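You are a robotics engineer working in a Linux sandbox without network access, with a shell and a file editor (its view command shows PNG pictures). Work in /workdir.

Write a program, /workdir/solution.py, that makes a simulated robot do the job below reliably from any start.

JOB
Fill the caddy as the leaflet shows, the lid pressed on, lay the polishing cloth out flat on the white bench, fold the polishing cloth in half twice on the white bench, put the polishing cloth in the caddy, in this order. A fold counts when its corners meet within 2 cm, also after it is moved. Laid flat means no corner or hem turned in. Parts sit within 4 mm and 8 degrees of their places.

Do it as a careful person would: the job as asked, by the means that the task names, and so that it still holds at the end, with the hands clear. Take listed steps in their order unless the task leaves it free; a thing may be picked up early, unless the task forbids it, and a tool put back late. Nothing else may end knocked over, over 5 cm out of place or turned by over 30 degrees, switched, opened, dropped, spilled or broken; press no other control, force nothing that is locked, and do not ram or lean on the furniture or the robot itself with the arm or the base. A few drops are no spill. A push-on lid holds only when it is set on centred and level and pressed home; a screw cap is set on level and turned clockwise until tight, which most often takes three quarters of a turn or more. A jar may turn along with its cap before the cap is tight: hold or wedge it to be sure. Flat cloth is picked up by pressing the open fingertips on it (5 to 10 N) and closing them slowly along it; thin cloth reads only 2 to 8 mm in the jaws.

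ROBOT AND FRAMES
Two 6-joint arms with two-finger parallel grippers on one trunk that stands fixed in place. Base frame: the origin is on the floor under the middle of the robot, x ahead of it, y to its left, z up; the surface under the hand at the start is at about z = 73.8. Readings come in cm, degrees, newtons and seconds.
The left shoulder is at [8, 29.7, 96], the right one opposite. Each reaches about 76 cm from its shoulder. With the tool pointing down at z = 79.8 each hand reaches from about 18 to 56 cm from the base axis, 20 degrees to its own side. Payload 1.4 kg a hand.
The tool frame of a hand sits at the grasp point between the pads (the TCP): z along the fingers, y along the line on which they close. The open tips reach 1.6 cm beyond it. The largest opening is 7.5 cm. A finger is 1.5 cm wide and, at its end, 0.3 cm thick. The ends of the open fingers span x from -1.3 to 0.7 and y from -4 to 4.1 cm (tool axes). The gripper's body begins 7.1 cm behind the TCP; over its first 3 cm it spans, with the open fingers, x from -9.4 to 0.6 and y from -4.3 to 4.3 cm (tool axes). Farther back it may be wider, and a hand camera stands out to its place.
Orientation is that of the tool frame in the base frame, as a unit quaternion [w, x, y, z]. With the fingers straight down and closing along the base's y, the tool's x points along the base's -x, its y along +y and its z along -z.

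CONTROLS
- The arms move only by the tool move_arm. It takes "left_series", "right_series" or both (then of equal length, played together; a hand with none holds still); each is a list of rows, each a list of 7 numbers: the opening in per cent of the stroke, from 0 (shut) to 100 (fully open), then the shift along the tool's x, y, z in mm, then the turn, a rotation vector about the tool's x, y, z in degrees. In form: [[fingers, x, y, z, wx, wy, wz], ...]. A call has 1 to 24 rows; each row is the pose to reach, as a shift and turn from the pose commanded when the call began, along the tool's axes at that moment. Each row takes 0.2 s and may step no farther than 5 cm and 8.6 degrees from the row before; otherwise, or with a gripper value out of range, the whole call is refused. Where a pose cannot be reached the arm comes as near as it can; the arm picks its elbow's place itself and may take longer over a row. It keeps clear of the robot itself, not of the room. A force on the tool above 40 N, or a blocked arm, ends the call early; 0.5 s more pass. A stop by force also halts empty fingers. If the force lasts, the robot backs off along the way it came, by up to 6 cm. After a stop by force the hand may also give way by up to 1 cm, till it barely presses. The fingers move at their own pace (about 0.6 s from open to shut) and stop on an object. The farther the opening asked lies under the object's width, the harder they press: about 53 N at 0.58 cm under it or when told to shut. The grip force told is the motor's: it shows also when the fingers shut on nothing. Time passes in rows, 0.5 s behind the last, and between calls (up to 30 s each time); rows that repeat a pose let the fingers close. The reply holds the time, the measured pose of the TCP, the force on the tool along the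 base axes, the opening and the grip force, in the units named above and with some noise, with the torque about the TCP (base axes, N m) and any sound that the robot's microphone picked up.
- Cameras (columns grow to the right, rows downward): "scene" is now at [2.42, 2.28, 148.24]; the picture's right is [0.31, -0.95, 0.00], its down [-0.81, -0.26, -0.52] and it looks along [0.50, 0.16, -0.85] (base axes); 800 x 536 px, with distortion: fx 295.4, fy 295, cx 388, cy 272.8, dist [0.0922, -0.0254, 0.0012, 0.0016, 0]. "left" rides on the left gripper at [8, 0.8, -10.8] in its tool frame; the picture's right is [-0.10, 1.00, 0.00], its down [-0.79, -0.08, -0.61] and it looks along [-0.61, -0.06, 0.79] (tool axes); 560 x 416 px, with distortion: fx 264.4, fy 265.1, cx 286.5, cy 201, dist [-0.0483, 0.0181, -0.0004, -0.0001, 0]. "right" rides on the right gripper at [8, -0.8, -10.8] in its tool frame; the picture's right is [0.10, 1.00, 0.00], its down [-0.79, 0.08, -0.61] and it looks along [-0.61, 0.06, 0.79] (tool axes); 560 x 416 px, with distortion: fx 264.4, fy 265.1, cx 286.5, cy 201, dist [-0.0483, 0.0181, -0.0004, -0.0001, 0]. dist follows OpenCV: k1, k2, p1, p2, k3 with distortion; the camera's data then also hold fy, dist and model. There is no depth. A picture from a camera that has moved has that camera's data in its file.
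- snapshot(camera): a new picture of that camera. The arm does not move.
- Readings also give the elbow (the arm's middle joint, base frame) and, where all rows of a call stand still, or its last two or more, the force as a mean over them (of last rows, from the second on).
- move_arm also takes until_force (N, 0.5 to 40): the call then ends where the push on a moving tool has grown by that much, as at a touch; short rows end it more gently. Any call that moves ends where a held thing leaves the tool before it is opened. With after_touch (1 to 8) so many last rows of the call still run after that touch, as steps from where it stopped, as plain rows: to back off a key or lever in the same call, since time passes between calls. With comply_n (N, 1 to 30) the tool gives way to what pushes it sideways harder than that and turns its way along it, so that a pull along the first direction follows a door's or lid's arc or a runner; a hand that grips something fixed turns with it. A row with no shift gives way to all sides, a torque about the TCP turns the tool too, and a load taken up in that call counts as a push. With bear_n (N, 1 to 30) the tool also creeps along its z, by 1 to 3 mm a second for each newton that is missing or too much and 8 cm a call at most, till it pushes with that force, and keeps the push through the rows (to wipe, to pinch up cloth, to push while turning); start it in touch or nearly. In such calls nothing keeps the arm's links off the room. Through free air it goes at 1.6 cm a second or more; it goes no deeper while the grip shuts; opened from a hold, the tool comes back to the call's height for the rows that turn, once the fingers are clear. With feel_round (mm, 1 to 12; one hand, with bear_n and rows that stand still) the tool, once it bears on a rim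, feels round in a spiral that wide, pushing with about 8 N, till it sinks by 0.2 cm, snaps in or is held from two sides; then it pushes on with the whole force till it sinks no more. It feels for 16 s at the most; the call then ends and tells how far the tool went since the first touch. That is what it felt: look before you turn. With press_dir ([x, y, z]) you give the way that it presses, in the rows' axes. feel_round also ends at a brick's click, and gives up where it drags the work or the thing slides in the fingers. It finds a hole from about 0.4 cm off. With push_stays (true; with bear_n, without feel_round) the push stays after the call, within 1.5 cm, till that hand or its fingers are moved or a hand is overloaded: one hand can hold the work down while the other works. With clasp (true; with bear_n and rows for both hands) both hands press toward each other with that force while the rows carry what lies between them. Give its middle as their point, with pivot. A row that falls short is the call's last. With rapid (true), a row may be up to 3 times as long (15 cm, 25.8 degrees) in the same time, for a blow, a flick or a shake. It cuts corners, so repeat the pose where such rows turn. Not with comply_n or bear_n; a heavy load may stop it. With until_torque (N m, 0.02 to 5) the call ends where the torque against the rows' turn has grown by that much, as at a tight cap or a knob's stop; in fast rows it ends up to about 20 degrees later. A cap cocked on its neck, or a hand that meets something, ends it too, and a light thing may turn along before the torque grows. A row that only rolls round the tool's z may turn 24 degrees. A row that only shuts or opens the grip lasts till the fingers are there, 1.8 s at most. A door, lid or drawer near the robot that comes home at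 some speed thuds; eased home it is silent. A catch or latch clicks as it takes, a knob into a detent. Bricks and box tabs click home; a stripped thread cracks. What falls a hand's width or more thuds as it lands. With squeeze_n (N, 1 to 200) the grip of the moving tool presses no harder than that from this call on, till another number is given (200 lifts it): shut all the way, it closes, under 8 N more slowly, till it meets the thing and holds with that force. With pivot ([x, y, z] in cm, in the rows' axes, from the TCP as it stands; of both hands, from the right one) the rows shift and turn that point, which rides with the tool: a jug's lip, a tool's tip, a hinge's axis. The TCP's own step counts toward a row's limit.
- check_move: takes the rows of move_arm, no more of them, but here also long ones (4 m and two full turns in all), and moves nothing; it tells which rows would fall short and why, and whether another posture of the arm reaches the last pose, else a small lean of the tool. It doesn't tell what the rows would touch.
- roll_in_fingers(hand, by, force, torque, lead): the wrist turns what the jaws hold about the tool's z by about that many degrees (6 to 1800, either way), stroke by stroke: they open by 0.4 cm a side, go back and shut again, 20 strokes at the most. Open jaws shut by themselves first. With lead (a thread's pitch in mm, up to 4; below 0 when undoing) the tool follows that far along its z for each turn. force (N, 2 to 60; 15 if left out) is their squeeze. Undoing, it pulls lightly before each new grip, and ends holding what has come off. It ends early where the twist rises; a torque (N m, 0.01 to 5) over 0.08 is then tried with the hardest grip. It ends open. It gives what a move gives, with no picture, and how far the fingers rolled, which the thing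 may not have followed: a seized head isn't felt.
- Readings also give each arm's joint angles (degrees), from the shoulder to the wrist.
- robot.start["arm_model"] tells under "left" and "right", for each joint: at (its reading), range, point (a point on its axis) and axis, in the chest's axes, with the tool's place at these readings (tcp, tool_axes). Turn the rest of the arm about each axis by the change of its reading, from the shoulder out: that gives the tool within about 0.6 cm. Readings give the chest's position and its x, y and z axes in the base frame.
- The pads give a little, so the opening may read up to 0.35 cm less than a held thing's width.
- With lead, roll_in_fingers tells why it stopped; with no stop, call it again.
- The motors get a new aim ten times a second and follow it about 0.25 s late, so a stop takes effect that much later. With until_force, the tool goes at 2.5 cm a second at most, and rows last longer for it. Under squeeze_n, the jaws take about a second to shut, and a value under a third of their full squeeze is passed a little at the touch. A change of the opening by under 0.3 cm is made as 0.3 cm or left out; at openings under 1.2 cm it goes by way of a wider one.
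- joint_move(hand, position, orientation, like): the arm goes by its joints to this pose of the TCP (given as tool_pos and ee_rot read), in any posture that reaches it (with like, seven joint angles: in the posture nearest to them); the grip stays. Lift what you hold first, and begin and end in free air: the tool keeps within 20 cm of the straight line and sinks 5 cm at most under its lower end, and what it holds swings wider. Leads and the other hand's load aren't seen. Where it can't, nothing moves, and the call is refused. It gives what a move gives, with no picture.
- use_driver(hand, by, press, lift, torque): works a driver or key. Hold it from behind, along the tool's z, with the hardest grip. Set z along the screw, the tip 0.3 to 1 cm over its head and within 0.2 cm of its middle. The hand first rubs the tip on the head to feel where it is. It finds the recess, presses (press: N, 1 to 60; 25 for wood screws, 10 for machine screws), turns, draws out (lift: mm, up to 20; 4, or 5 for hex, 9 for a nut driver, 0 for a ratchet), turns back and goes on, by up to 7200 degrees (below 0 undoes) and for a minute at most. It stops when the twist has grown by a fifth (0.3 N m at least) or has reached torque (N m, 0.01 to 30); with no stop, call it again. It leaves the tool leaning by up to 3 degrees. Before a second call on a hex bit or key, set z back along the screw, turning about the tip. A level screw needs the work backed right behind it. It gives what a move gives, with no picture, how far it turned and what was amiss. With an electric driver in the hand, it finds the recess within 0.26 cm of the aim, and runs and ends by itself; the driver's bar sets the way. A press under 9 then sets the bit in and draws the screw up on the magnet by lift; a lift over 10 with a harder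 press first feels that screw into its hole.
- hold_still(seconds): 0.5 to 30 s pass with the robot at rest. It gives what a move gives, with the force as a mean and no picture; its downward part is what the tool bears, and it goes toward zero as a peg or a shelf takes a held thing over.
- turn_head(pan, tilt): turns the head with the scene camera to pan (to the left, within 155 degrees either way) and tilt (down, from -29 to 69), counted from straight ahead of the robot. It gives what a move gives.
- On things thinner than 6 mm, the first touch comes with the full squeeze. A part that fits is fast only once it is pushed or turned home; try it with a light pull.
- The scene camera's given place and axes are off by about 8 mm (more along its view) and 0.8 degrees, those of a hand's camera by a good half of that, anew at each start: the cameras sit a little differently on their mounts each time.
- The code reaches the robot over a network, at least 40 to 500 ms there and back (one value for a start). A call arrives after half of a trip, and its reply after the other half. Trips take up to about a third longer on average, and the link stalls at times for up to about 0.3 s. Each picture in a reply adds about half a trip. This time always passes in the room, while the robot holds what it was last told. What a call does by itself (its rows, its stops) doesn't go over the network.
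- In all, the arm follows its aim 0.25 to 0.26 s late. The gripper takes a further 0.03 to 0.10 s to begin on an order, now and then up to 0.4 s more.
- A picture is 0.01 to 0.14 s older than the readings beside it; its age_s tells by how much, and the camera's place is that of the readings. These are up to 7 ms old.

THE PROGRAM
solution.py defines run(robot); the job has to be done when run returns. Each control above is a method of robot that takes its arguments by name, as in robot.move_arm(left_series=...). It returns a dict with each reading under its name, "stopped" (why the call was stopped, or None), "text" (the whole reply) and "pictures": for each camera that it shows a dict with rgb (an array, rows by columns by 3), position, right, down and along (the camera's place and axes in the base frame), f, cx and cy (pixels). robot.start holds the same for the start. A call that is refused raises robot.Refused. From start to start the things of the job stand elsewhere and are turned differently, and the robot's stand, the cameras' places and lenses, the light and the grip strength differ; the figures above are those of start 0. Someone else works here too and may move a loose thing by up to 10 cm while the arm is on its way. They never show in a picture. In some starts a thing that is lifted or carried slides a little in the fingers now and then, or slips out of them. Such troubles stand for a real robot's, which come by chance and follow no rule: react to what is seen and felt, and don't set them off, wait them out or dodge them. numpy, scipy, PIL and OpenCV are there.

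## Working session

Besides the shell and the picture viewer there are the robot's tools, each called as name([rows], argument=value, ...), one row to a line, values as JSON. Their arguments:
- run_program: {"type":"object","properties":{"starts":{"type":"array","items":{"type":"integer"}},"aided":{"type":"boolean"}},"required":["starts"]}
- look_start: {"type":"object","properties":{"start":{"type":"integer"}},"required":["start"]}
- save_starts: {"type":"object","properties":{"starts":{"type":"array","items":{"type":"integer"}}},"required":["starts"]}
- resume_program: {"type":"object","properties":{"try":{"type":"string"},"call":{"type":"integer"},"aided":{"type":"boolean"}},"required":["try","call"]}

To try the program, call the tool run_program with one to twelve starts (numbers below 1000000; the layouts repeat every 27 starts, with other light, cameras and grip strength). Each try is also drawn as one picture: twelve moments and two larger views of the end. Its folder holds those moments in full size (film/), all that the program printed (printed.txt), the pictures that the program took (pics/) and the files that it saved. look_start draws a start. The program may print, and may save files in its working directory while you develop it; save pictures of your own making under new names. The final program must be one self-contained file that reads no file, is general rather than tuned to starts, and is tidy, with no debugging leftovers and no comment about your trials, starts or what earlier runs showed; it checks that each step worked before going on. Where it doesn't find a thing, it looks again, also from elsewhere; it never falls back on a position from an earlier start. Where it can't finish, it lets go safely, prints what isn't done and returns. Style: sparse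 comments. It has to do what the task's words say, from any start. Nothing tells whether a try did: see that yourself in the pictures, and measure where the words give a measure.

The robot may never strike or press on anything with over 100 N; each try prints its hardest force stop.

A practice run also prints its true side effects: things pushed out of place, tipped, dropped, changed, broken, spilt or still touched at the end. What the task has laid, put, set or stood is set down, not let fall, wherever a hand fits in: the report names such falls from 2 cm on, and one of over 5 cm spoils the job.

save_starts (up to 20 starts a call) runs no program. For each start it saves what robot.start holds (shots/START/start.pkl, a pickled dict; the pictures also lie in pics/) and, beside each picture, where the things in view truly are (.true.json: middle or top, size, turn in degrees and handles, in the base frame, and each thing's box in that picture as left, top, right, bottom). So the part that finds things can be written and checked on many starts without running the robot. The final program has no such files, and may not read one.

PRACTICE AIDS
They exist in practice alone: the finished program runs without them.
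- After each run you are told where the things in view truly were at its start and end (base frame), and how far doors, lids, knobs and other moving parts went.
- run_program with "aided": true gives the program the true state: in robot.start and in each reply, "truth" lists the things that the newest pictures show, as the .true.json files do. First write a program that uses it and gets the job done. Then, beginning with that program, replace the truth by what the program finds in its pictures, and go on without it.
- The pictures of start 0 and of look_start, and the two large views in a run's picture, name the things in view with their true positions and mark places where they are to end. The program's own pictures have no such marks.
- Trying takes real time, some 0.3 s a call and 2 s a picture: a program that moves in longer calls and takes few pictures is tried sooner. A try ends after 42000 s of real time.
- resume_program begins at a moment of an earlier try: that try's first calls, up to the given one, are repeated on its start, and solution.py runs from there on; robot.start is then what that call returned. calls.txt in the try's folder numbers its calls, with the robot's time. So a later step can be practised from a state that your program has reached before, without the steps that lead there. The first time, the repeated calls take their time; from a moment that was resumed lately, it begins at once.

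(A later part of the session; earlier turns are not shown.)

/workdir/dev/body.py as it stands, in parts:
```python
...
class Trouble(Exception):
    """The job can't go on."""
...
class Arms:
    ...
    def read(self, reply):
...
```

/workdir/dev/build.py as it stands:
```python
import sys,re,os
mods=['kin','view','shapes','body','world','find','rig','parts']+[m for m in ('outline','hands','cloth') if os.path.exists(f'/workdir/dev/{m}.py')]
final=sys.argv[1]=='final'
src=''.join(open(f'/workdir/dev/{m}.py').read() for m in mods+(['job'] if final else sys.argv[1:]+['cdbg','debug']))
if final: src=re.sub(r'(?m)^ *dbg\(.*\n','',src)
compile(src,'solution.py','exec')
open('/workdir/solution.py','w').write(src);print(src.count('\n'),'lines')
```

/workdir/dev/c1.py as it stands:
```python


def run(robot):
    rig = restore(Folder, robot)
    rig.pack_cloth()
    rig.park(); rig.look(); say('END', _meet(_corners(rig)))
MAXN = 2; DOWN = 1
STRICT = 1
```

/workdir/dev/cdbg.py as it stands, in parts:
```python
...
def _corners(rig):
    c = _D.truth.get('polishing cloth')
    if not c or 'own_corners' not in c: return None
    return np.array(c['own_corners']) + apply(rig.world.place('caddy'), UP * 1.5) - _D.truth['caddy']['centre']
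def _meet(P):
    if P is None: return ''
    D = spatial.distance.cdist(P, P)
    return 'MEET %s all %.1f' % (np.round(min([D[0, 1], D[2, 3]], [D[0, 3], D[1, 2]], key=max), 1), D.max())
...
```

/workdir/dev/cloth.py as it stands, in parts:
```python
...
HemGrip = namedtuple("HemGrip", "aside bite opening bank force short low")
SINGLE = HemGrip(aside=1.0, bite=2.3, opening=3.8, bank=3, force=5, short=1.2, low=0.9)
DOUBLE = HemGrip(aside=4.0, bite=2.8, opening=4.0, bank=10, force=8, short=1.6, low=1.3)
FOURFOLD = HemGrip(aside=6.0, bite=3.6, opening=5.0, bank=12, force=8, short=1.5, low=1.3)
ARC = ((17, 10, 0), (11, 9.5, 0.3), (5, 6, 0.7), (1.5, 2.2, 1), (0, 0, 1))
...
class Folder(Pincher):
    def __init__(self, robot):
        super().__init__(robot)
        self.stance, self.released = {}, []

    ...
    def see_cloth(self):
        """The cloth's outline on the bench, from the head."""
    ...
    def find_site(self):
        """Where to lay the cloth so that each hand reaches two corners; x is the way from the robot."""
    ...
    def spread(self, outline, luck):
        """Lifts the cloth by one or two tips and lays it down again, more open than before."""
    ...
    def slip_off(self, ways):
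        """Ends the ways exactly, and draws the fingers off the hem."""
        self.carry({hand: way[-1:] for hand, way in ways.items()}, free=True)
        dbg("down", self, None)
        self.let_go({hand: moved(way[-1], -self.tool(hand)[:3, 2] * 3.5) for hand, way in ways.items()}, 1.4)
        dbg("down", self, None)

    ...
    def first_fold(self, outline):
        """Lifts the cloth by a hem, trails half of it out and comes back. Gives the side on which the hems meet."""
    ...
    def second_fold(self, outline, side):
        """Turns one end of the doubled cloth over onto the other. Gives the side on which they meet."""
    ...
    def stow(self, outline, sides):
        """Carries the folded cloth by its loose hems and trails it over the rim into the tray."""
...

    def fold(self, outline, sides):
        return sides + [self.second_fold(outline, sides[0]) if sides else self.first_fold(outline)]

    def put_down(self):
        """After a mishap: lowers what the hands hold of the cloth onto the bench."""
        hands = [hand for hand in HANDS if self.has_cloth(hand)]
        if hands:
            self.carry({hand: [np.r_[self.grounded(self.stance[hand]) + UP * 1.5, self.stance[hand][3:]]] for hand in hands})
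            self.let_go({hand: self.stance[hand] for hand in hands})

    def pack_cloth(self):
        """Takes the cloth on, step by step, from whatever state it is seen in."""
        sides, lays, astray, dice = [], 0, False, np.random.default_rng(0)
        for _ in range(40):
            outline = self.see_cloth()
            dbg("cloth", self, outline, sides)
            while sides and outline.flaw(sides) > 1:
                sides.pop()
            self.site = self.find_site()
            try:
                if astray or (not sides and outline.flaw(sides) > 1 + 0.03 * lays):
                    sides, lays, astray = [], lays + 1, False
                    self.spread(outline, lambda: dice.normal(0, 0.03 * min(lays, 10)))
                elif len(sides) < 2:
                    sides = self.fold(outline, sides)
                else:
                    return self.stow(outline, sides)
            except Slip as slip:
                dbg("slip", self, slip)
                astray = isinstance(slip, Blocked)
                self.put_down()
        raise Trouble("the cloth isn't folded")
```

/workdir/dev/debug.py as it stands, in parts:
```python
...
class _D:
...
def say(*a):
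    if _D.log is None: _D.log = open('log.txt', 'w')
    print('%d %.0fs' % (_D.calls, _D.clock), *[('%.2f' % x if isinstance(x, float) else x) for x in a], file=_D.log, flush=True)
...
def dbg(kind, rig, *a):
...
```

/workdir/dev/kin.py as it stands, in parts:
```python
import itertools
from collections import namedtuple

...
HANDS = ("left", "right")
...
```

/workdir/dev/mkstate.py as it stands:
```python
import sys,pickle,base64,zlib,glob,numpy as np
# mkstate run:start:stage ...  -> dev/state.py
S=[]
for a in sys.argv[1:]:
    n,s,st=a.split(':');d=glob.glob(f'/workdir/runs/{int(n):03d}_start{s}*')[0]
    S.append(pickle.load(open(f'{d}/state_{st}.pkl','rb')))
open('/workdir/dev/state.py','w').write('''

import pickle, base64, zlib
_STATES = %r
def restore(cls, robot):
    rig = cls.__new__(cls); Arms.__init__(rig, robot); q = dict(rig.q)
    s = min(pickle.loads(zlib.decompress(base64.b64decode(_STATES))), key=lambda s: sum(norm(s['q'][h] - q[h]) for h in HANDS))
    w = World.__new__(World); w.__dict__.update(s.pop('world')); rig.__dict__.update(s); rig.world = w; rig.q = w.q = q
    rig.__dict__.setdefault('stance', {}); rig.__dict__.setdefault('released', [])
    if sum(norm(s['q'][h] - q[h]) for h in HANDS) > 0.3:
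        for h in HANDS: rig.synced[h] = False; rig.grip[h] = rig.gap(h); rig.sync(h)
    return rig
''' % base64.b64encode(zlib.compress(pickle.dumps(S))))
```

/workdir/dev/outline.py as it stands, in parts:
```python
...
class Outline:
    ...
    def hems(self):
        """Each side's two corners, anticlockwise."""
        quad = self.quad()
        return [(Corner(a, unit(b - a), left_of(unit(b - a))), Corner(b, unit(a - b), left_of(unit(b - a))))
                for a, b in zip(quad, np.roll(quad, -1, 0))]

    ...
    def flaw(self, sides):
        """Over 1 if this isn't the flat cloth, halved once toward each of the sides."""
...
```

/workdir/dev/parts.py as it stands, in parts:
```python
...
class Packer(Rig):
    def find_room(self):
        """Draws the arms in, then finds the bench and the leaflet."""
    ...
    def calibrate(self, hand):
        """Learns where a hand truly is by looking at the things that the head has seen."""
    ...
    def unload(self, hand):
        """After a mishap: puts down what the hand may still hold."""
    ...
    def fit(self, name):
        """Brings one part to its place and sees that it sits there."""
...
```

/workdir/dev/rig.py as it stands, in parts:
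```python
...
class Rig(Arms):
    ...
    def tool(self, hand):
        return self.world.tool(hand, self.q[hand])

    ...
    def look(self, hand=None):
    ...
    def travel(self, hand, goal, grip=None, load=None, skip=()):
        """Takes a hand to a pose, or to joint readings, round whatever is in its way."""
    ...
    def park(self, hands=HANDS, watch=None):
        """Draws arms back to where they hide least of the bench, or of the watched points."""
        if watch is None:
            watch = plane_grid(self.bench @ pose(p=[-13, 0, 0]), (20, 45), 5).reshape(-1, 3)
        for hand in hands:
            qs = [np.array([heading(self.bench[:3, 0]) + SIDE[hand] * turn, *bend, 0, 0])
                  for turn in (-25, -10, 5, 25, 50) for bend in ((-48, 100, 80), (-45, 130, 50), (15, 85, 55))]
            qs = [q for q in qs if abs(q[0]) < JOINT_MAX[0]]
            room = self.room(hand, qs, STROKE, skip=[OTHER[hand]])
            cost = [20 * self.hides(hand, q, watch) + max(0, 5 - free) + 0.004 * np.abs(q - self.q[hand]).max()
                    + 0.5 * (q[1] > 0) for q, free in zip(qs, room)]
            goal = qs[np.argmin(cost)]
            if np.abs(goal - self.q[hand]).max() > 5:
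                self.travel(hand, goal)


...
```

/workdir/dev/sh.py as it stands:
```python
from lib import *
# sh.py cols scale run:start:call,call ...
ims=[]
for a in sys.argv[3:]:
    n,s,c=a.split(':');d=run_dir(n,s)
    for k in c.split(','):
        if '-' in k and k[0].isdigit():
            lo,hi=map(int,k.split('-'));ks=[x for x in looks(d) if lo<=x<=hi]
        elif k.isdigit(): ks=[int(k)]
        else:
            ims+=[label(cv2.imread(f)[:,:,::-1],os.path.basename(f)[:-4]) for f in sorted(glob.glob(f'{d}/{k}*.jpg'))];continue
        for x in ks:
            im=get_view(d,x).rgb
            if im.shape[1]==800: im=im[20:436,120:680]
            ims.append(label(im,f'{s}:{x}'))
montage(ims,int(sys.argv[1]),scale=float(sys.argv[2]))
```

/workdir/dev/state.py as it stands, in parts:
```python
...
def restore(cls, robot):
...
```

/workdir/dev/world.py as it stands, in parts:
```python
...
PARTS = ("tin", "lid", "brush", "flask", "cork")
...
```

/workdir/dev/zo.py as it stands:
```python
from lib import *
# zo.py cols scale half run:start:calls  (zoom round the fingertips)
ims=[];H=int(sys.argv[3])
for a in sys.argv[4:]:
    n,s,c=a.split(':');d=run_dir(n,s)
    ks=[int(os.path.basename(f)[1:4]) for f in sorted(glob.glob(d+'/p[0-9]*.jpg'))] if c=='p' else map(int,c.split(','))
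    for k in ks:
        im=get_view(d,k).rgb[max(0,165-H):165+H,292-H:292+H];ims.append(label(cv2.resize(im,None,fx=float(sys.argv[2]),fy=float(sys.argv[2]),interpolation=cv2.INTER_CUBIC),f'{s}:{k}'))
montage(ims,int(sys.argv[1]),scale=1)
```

```bash
cd /workdir/dev && python - <<'E'
s=open('rig.py').read()
s=s.replace('''            goal = qs[np.argmin(cost)]
            if np.abs(goal - self.q[hand]).max() > 5:
                self.travel(hand, goal)
''','''            for k in np.argsort(cost)[:3]:
                with contextlib.suppress(Blocked):
                    if np.abs(qs[k] - self.q[hand]).max() < 5 or not self.travel(hand, qs[k]):
                        break
''')
open('rig.py','w').write(s)
s=open('kin.py').read()
s=s.replace('import itertools\n','import contextlib\nimport itertools\n')
open('kin.py','w').write(s)
E
sed -i 's/MAXN = 2/MAXN = 4/' c1.py; cd ..; python dev/build.py state c1
```

```text
2553 lines
```

resume_program(try="039_start7", call=367, aided=true)

```text
start 7: the program ran to its end; ended at 803 s after 87 calls; force stops 0; side effects: none; picture: runs/041_start7/film.png
truly, at the start (base frame, cm): caddy middle [53.3, -23.3, 76.4], turned -96.0 degrees; beeswax tin middle [61.7, 17.6, 77.1], turned 18.0 degrees; round wax brush middle [64.2, 10.0, 80.4], turned 146.0 degrees; small oil flask middle [54.2, 3.0, 79.1], turned -13.0 degrees; cork block middle [45.8, 9.5, 77.3], turned -10.0 degrees; tin lid middle [53.8, 25.2, 75.5], turned -84.0 degrees; polishing cloth middle [39.6, 37.1, 77.3], its own corners [[42.9, 33.4, 75.0], [48.8, 41.9, 75.8], [41.4, 41.6, 79.3], [27.8, 36.1, 75.1]], 20% lying open; white bench top [61.0, 10.1, 75.0], turned -82.0 degrees; caddy top [49.3, -22.9, 75.5], turned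 -96.0 degrees; brush stand middle [56.0, -3.8, 76.1], turned -82.0 degrees
truly, at the end (base frame, cm): caddy middle [53.3, -23.3, 76.4], turned -96.0 degrees; beeswax tin middle [64.7, -17.2, 77.7], turned -47.0 degrees; round wax brush middle [64.2, -22.4, 81.0], turned 71.0 degrees; small oil flask middle [63.9, -26.9, 79.7], turned 11.0 degrees; cork block middle [63.2, -32.2, 77.9], turned -96.0 degrees; tin lid middle [64.7, -17.2, 79.6], turned -148.0 degrees; polishing cloth middle [49.5, -20.5, 76.4], its own corners [[42.0, -28.2, 76.1], [41.2, -10.6, 79.2], [42.3, -28.1, 75.6], [42.3, -28.8, 76.2]], 32% lying open; white bench top [61.0, 10.1, 75.0], turned -82.0 degrees; caddy top [49.3, -22.9, 75.5], turned -96.0 degrees; black bag middle [26.9, -75.3, 81.3]; sawdust sack middle [46.8, -69.4, 84.1]
a99 F50 G26 real 276s
```

```bash
cd /workdir; dev/lg 41 7 34 999 'follow\|route\| obs \|touch\|STAGE\| inf \|^ ' 220; python dev/sh.py 5 0.62 '41:7:p,c'
```

```text
35 703s DOWN l z 10.8 1.38 0[-0.6 0.6 0.5] 3[-0.5 0.9 0.6] MEET [0.3 0.6] all 29.3
36 703s DOWN r z 10.0 1.38 1[-0.3 0.5 0.9] 2[0.2 0.7 0.9] MEET [0.3 0.6] all 29.3
40 721s CLOTH 1 area 0.50 flaw 0.52 [-0.1 0.6 -0.2 0. ] 0.70 0.40 open 0.52 [0.5 0.9 0.9 0.6] MEET [0.3 0.6] all 29.3
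40 721s lay 0.00 l [24 18]>[12 43] roll -30>12 tilt 0 bank 50 lean 0
43 732s corner [-0.5 -0.2] seen-true [-0.9 -0.2 -0.4]
48 741s pinch left 0.21 [-17.51 0. -10. ]
50 743s DOWN l z 7.7 0.21 0[-3.4 -0.3 8. ] 3[-3.8 -0.7 8.9] MEET [1. 0.6] all 21.7
51 743s stayed (np.float64(1.0), np.float64(0.0))
53 746s corner [-0.8 -0. ] seen-true [-0.9 -1.2 -0.8]
56 750s DOWN l z 1.4 0.21 0[-3.4 -0.4 1.6] 1[-4.1 -1.8 0.8] 2[-3.9 -1.2 0.8] 3[-3.7 -1.4 1.9] MEET [1. 0.6] all 1.7
60 754s DOWN l z 11.5 1.40 0[-3.9 2.4 0.9] 1[-4.1 0.9 0.7] 2[-3.9 1.5 0.7] 3[-3.7 1.1 1.5] MEET [1.5 0.6] all 1.6
62 759s CLOTH 2 area 0.26 flaw 0.45 [-0.2 0.1 0.5 0.4] 0.60 0.40 open 0.27 [0.9 0.7 0.7 1.5] MEET [1.5 0.6] all 1.6
62 759s lay 0.76 r [14 44]>[16 84] roll -70>-7 tilt 0 bank 40 lean 0
64 767s corner [-0.1 0.2] seen-true [-0.3 -0.2 -0.6]
70 777s pinch right 0.36 [-17.76 0. 12. ]
72 779s DOWN r z 6.8 0.34 0[-5.9 -0.5 6.4] 1[-5.4 -1.2 5.9] 2[-5.5 -1. 5.8] 3[-5.4 -0.5 7. ] MEET [0.8 0.2] all 1.3
73 779s stayed (np.float64(1.0), np.float64(0.0))
77 786s DOWN r z 21.7 0.31 0[-5.6 -1.8 20.5] 2[-5. -1.9 19.3] 3[-5.2 -1.7 20.9] MEET [ 0.6 17.6] all 19.2
81 795s DOWN r z 2.0 0.31 0[-5.9 -1.5 1.4] 2[-5.7 -1.2 0.7] 3[-5.5 -1.8 1.5] MEET [ 0.5 17.9] all 18.4
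85 800s DOWN r z 12.7 1.40 0[-5.9 0.7 1.2] 2[-5.6 0.9 0.7] 3[-5.4 0.2 1.3] MEET [17.9 0.9] all 18.5
87 803s END MEET [17.9 0.9] all 18.5
```

View /workdir/v/a.png

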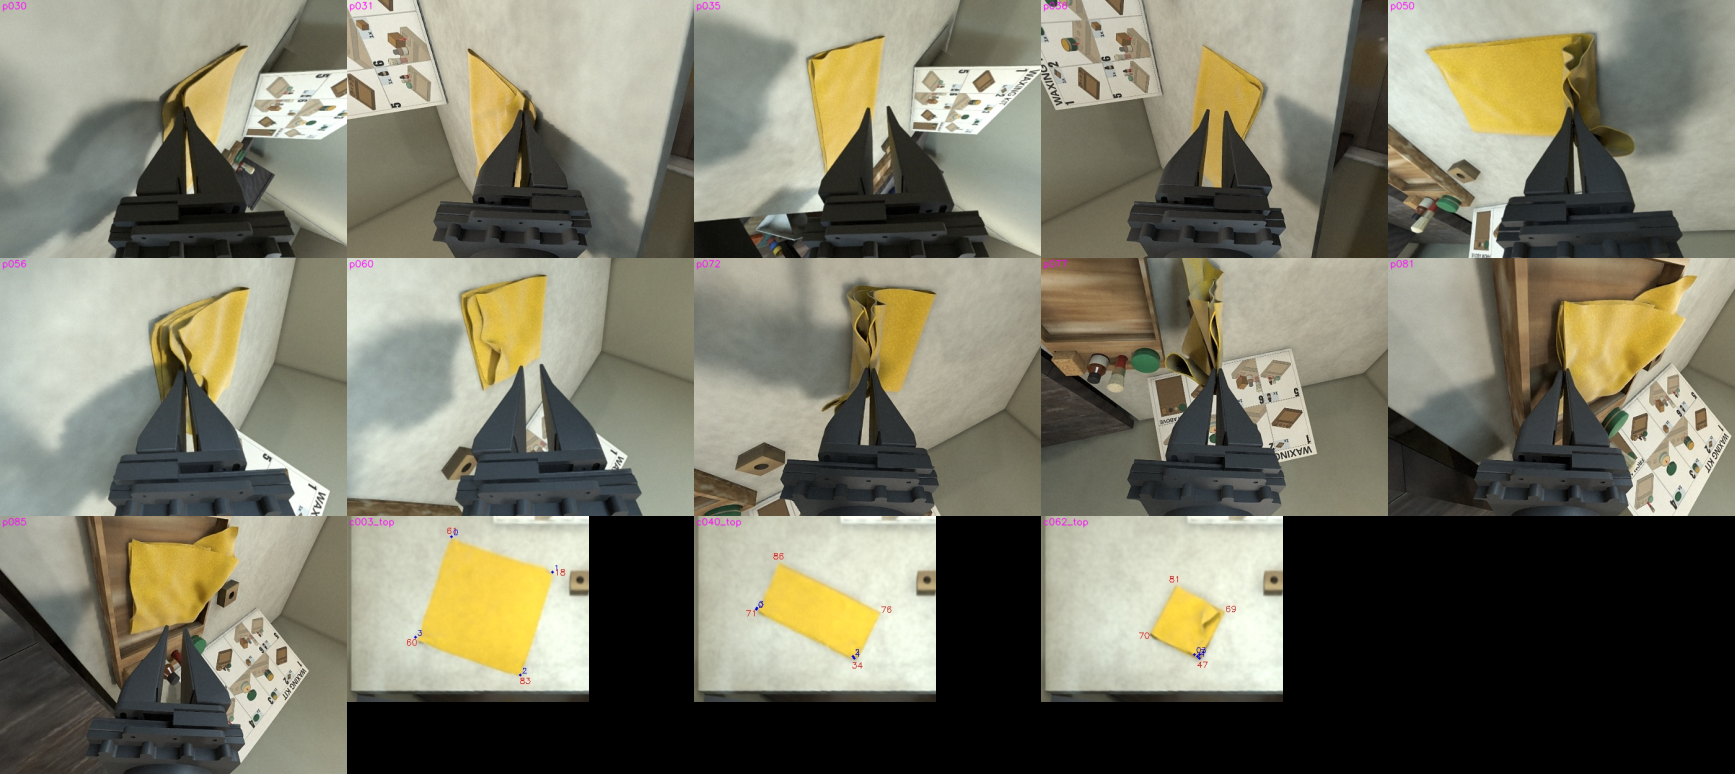

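```bash
cd /workdir; python dev/zo.py 4 3 75 41:7:50,72,77,81; sed -n '425,440p' runs/041_start7/calls.txt | cut -c1-150; ls runs/041_start7/*.pkl
```

```text
425 752.4 s move_arm
426 754.1 s move_arm
427 754.2 s snapshot
428 758.6 s move_arm
429 758.7 s snapshot
430 767.3 s move_arm
431 767.4 s snapshot
432 769.0 s move_arm
433 769.7 s move_arm
434 771.0 s move_arm
435 771.9 s move_arm
436 775.7 s move_arm
437 777.0 s move_arm
438 778.6 s move_arm
439 778.6 s snapshot
440 778.7 s snapshot
runs/041_start7/replies.pkl
runs/041_start7/state_s3.pkl
runs/041_start7/state_s40.pkl
runs/041_start7/state_s62.pkl
```

View /workdir/v/a.png

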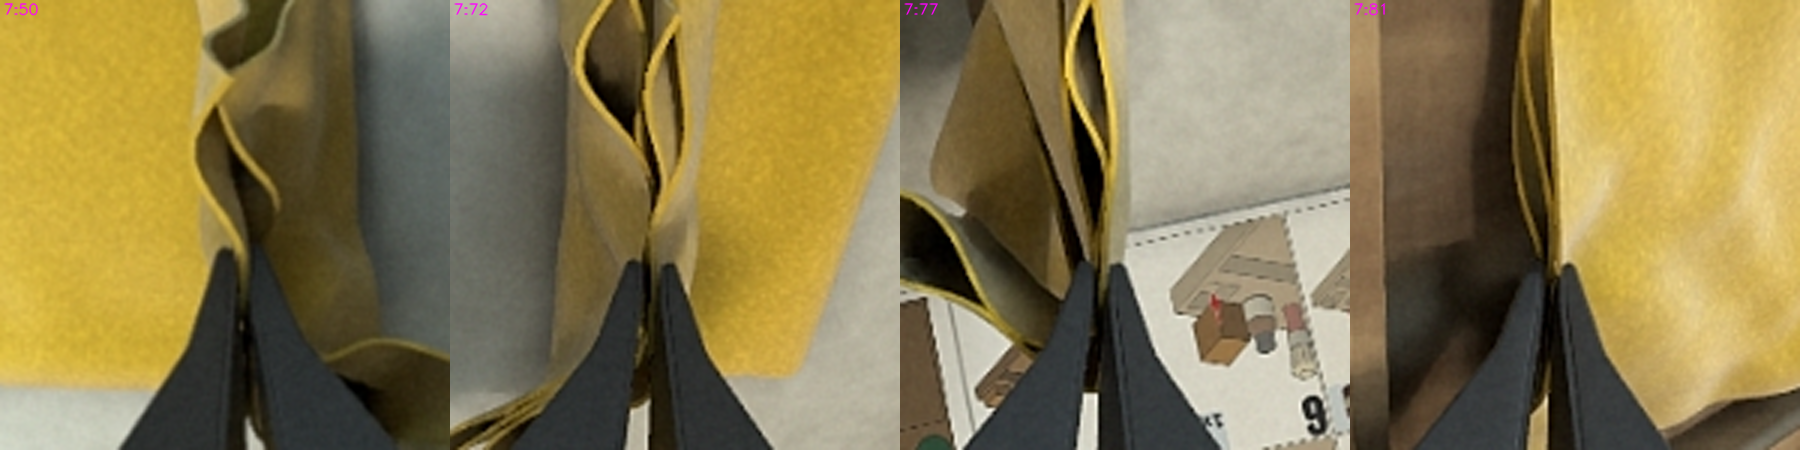

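```bash
cd /workdir; python dev/mkstate.py 31:7:s35 20:6:flat 39:7:s34 41:7:s62 41:7:s40; python - <<'E'
s=open('/workdir/dev/cloth.py').read()
s=s.replace("FOURFOLD = HemGrip(aside=6.0, bite=3.6, opening=5.0, bank=12, force=8, short=1.5, low=1.3)","FOURFOLD = HemGrip(aside=6.0, bite=5.4, opening=6.6, bank=10, force=8, short=2.6, low=1.3)")
s=s.replace("-self.tool(hand)[:3, 2] * 3.5","-self.tool(hand)[:3, 2] * 4.5")
open('/workdir/dev/cloth.py','w').write(s)
E
python dev/build.py state c1
```

```text
2553 lines
```

resume_program(try="041_start7", call=429, aided=true)

```text
start 7: the program ran to its end; ended at 1063 s after 138 calls; force stops 0; side effects: none; picture: runs/042_start7/film.png
truly, at the start (base frame, cm): caddy middle [53.3, -23.3, 76.4], turned -96.0 degrees; beeswax tin middle [61.7, 17.6, 77.1], turned 18.0 degrees; round wax brush middle [64.2, 10.0, 80.4], turned 146.0 degrees; small oil flask middle [54.2, 3.0, 79.1], turned -13.0 degrees; cork block middle [45.8, 9.5, 77.3], turned -10.0 degrees; tin lid middle [53.8, 25.2, 75.5], turned -84.0 degrees; polishing cloth middle [39.6, 37.1, 77.3], its own corners [[42.9, 33.4, 75.0], [48.8, 41.9, 75.8], [41.4, 41.6, 79.3], [27.8, 36.1, 75.1]], 20% lying open; white bench top [61.0, 10.1, 75.0], turned -82.0 degrees; caddy top [49.3, -22.9, 75.5], turned -96.0 degrees; brush stand middle [56.0, -3.8, 76.1], turned -82.0 degrees
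truly, at the end (base frame, cm): caddy middle [53.3, -23.3, 76.4], turned -96.0 degrees; beeswax tin middle [64.7, -17.2, 77.7], turned -47.0 degrees; round wax brush middle [64.2, -22.4, 81.0], turned 71.0 degrees; small oil flask middle [63.9, -26.9, 79.7], turned 11.0 degrees; cork block middle [63.2, -32.2, 77.9], turned -96.0 degrees; tin lid middle [64.7, -17.2, 79.6], turned -148.0 degrees; polishing cloth middle [42.8, 18.2, 75.2], its own corners [[33.9, 36.5, 75.4], [57.0, 25.2, 75.3], [51.6, -0.4, 75.0], [25.3, 10.9, 77.3]], 95% lying open; white bench top [61.0, 10.1, 75.0], turned -82.0 degrees; caddy top [49.3, -22.9, 75.5], turned -96.0 degrees; brush stand middle [56.0, -3.8, 76.1], turned -82.0 degrees
KeyError: 'enough'
a26 a37 a39 a66 a94 real 615s
```

```bash
cd /workdir; dev/lg 42 7 0 999 'follow\|route\| obs \|touch\|STAGE\| inf \|^ ' 220; python dev/sh.py 4 0.7 '42:7:p'
```

```text
3 760s CLOTH 0 area 0.26 flaw 11.59 open 0.27 
3 760s hold 2.10 2.66 l [28. 35.4] 0.80 r [21.2 48. ] 0.69
3 760s hold 1.76 2.79 l [15.2 28.5] 0.74 r [ 8.7 41.6] 0.47
3 760s hold 1.45 1.19 l [15.2 28.5] 0.74 r [21.2 48. ] 0.69
11 779s pinch left 0.26 [ 50.48 -24. -0. ]
18 791s pinch right 0.00 [70.48 46. 0. ]
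26 802s pinch right 0.26 [70.48 46. 0. ]
29 808s stretch 15.74 13.23
30 809s lay -1.53 l [ 1 20]>[41 35] roll 8>24 tilt 0 bank 0 lean 22 r [-4 33]>[36 48] roll -36>2 tilt 46 bank 0 lean 3
41 842s CLOTH 0 area 0.37 flaw 11.57 open 0.36 
41 842s hold 0.53 2.74 l [40. 34.3] 0.48 r [21.4 39.8] 0.29
41 842s hold 0.51 1.06 l [31.4 20.8] 0.17 r [21.4 39.8] 0.29
41 842s hold 0.41 2.28 l [31.4 20.8] 0.17 r [34.2 45.6] 0.43
49 863s pinch right 0.36 [70.94 35. 0. ]
59 881s pinch left 0.31 [-89.06 24. 0. ]
62 887s stretch 22.17 19.57
63 888s lay -1.86 l [45 33]>[ 8 20] roll -79>-93 tilt 24 bank 0 lean 0 r [38 52]>[ 1 39] roll 46>12 tilt 35 bank 0 lean 0
74 918s CLOTH 0 area 0.39 flaw 8.87 open 0.38 
74 918s hold 0.19 1.43 l [12.1 21.8] 0.28 r [ 0.6 37.3] 0.23
74 918s hold 0.15 1.00 l [12.1 21.8] 0.28 r [19.4 44. ] 0.16
74 918s hold 0.07 2.82 l [21.8 29.6] 0.05 r [19.4 44. ] 0.16
74 918s hold 0.02 3.84 l [19.4 44. ] 0.16 r [ 0.6 37.3] 0.23
74 918s hold 0.02 4.24 l [ 0.6 37.3] 0.23 r [19.4 44. ] 0.16
74 918s hold -0.01 3.61 l [19.4 44. ] 0.16 r [ 2.2 40.6] 0.17
74 918s hold -0.01 4.86 l [ 2.2 40.6] 0.17 r [19.4 44. ] 0.16
74 918s hold -0.03 6.17 l [ 0.6 37.3] 0.23 r [11.4 45.8] 0.05
74 918s hold -0.03 0.73 l [12.1 21.8] 0.28 r [11.4 45.8] 0.05
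81 937s pinch left 0.29 [-43.07 24. 0. ]
89 950s pinch right 0.21 [96.93 24. 0. ]
94 959s stretch 26.84 24.78
95 960s lay -4.45 l [ 3 15]>[43 29] roll -108>-82 tilt 12 bank 0 lean 14 r [-6 39]>[34 53] roll 5>46 tilt 35 bank 0 lean 11
106 993s CLOTH 0 area 0.66 flaw 7.15 open 0.66 
106 993s hold 1.26 0.52 l [26.9 21.2] 0.45 r [15.6 44.3] 0.05
116 1014s pinch left 0.18 [-87.26 12. 0. ]
123 1026s pinch right 0.23 [72.74 24. 0. ]
126 1033s stretch 27.37 24.69
127 1033s lay -1.69 l [46 30]>[ 9 17] roll -81>-98 tilt 12 bank 0 lean 0 r [37 54]>[ 0 41] roll 48>13 tilt 24 bank 0 lean 0
138 1063s CLOTH 0 area 0.94 flaw 2.37 [-1.7 0.1 -1.1 -0.5] 3.30 2.30 open 0.95 [0.5 0.4 0.1 2.4] 
138 1063s Traceback (most recent call last):
KeyError: 'enough'

Traceback (most recent call last):
  File "/workdir/dev/sh.py", line 16, in <module>
    montage(ims,int(sys.argv[1]),scale=float(sys.argv[2]))
    ~~~~~~~^^^^^^^^^^^^^^^^^^^^^^^^^^^^^^^^^^^^^^^^^^^^^^^
  File "/workdir/dev/util.py", line 6, in montage
    H=max(i.shape[0] for i in ims);W=max(i.shape[1] for i in ims)
ValueError: max() iterable argument is empty
```

View /workdir/v/a.png

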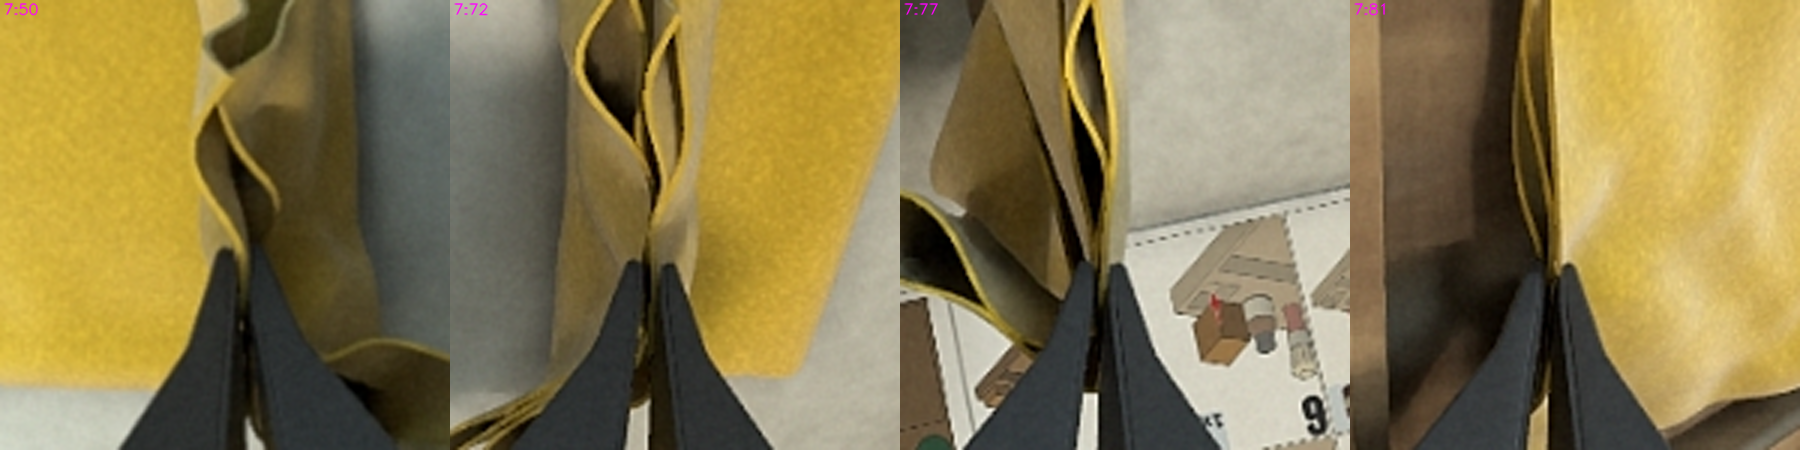

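```bash
cd /workdir; python - <<'E'
s=open('/workdir/dev/cloth.py').read()
s=s.replace("self.stance, self.released = {}, []","self.stance, self.released, self.sides = {}, [], []")
a=s.index('    def fold(self, outline, sides):');b=s.index('    def put_down(self)')
s=s[:a]+s[b:]
a=s.index('    def pack_cloth(self)')
s=s[:a]+'''    def pack_cloth(self):
        """Takes the cloth on, step by step, from whatever state it is seen in."""
        sides, lays, astray, dice = self.sides, 0, False, np.random.default_rng(0)
        for _ in range(40):
            outline = self.see_cloth()
            dbg("cloth", self, outline, sides)
            while sides and outline.flaw(sides) > 1:
                sides.pop()
            self.site = self.find_site()
            try:
                if astray or (not sides and outline.flaw(sides) > 1 + 0.03 * lays):
                    sides[:], lays, astray = [], lays + 1, False
                    self.spread(outline, lambda: dice.normal(0, 0.03 * min(lays, 10)))
                elif len(sides) < 2:
                    sides.append(self.second_fold(outline, sides[0]) if sides else self.first_fold(outline))
                else:
                    return self.stow(outline, sides)
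            except Slip as slip:
                dbg("slip", self, slip)
                astray = isinstance(slip, Blocked)
                self.put_down()
        raise Trouble("the cloth isn't folded")
'''
open('/workdir/dev/cloth.py','w').write(s)
open('/workdir/dev/c1.py','w').write('''

def run(robot):
    rig = restore(Folder, robot)
    if not hasattr(rig, 'sides'):
        o = rig.see_cloth(); P = _corners(rig)
        rig.sides = [-a.inward for a, b in o.hems() if np.abs((P - a.point) @ a.inward).max() < 2.5]
    rig.pack_cloth()
    rig.park(); rig.look(); say('END', _meet(_corners(rig)))
MAXN = 4; DOWN = 1
STRICT = 1
''')
E
python dev/build.py state c1
```

```text
2553 lines
```

resume_program(try="041_start7", call=429, aided=true)

```text
start 7: the program ran to its end; ended at 806 s after 28 calls; force stops 0; side effects: none; picture: runs/043_start7/film.png
truly, at the start (base frame, cm): caddy middle [53.3, -23.3, 76.4], turned -96.0 degrees; beeswax tin middle [61.7, 17.6, 77.1], turned 18.0 degrees; round wax brush middle [64.2, 10.0, 80.4], turned 146.0 degrees; small oil flask middle [54.2, 3.0, 79.1], turned -13.0 degrees; cork block middle [45.8, 9.5, 77.3], turned -10.0 degrees; tin lid middle [53.8, 25.2, 75.5], turned -84.0 degrees; polishing cloth middle [39.6, 37.1, 77.3], its own corners [[42.9, 33.4, 75.0], [48.8, 41.9, 75.8], [41.4, 41.6, 79.3], [27.8, 36.1, 75.1]], 20% lying open; white bench top [61.0, 10.1, 75.0], turned -82.0 degrees; caddy top [49.3, -22.9, 75.5], turned -96.0 degrees; brush stand middle [56.0, -3.8, 76.1], turned -82.0 degrees
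truly, at the end (base frame, cm): caddy middle [53.3, -23.3, 76.4], turned -96.0 degrees; beeswax tin middle [64.7, -17.2, 77.7], turned -47.0 degrees; round wax brush middle [64.2, -22.4, 81.0], turned 71.0 degrees; small oil flask middle [63.9, -26.9, 79.7], turned 11.0 degrees; cork block middle [63.2, -32.2, 77.9], turned -96.0 degrees; tin lid middle [64.7, -17.2, 79.6], turned -148.0 degrees; polishing cloth middle [49.1, -22.3, 76.3], its own corners [[41.7, -28.4, 76.3], [42.6, -28.6, 75.9], [42.4, -28.2, 76.0], [42.4, -29.8, 76.7]], 26% lying open; white bench top [61.0, 10.1, 75.0], turned -82.0 degrees; caddy top [49.3, -22.9, 75.5], turned -96.0 degrees; black bag middle [26.9, -75.3, 81.3]; sawdust sack middle [46.8, -69.4, 84.1]
G26 real 103s
```

```bash
cd /workdir; dev/lg 43 7 0 999 'follow\|route\| obs \|touch\|STAGE\| inf \|^ \| hold ' 220 | head -30; python dev/sh.py 4 0.7 '43:7:p'
```

```text
4 760s CLOTH 2 area 0.26 flaw 0.43 [-0.2 0.1 0.5 0.4] 0.60 0.30 open 0.27 [0.9 0.7 0.7 1.5] MEET [1.5 0.6] all 1.6
4 760s lay 0.75 r [14 43]>[16 83] roll -70>-9 tilt 0 bank 40 lean 0
6 769s corner [-0. 0.2] seen-true [-0.2 -0.2 -0.6]
11 780s pinch right 0.42 [-17.83 0. 10. ]
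13 782s DOWN r z 6.8 0.42 0[-5.5 -1.3 7.5] 1[-2.8 -3.3 6.1] 2[-4.6 -2. 6.5] 3[-4.4 -1.7 8.5] MEET [1.6 2.3] all 3.7
14 782s stayed (np.float64(1.0), np.float64(0.0))
18 789s DOWN r z 22.0 0.42 0[-5.7 -1.6 21.7] 1[-2.7 -3.4 21.2] 2[-4.6 -2.2 21.1] 3[-4.8 -1.8 23.4] MEET [1.9 2.2] all 3.5
22 798s DOWN r z 2.0 0.42 0[-5.1 -2.6 3. ] 1[-4.4 -2.5 1.2] 2[-4.8 -2.2 1.4] 3[-3.8 -3.4 3.7] MEET [1.6 0.5] all 2.7
26 802s DOWN r z 13.2 1.43 0[-6.3 0. 1.4] 1[-5.3 0.1 1. ] 2[-5.7 0.4 1.1] 3[-5.2 -1.1 1.8] MEET [1.6 0.5] all 1.7
28 806s END MEET [1.6 0.5] all 1.7
```

View /workdir/v/a.png

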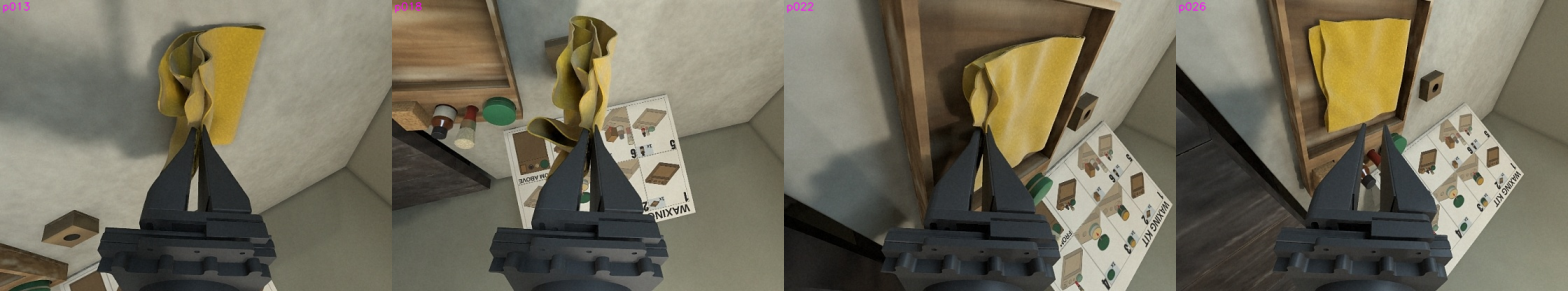

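```bash
cd /workdir; cat > dev/job.py <<'E'


# ---------------------------------------------------------------- the job

def run(robot):
    rig = Folder(robot)
    undone = list(PARTS) + ["cloth"]
    try:
        rig.find_room()
        for hand in HANDS:
            rig.calibrate(hand)
        for name in PARTS:
            rig.fit(name)
            dbg("stage", rig, name)
            undone.remove(name)
        rig.pack_cloth()
        undone.remove("cloth")
    except (Trouble, robot.Refused) as trouble:
        print(f"Stopped, as {trouble}. Not packed: {', '.join(undone)}.")
        with contextlib.suppress(Trouble, robot.Refused):
            for hand in HANDS:
                rig.unload(hand)
            rig.put_down()
    if "bench" in rig.world.slot:
        rig.park()
    dbg("end", rig)
E
cat >> dev/cdbg.py <<'E'
def dbg_end(rig):
    rig.look(); say('END', _meet(_corners(rig))); _D.notes.append(_meet(_corners(rig)))
E
printf '\nMAXN = 14; DOWN = 1\n' > dev/opt.py
sed -i 's/bank=10, force=8, short=1.6/bank=10, force=8, short=1.1/' dev/cloth.py
python dev/build.py job opt
```

```text
2560 lines
```

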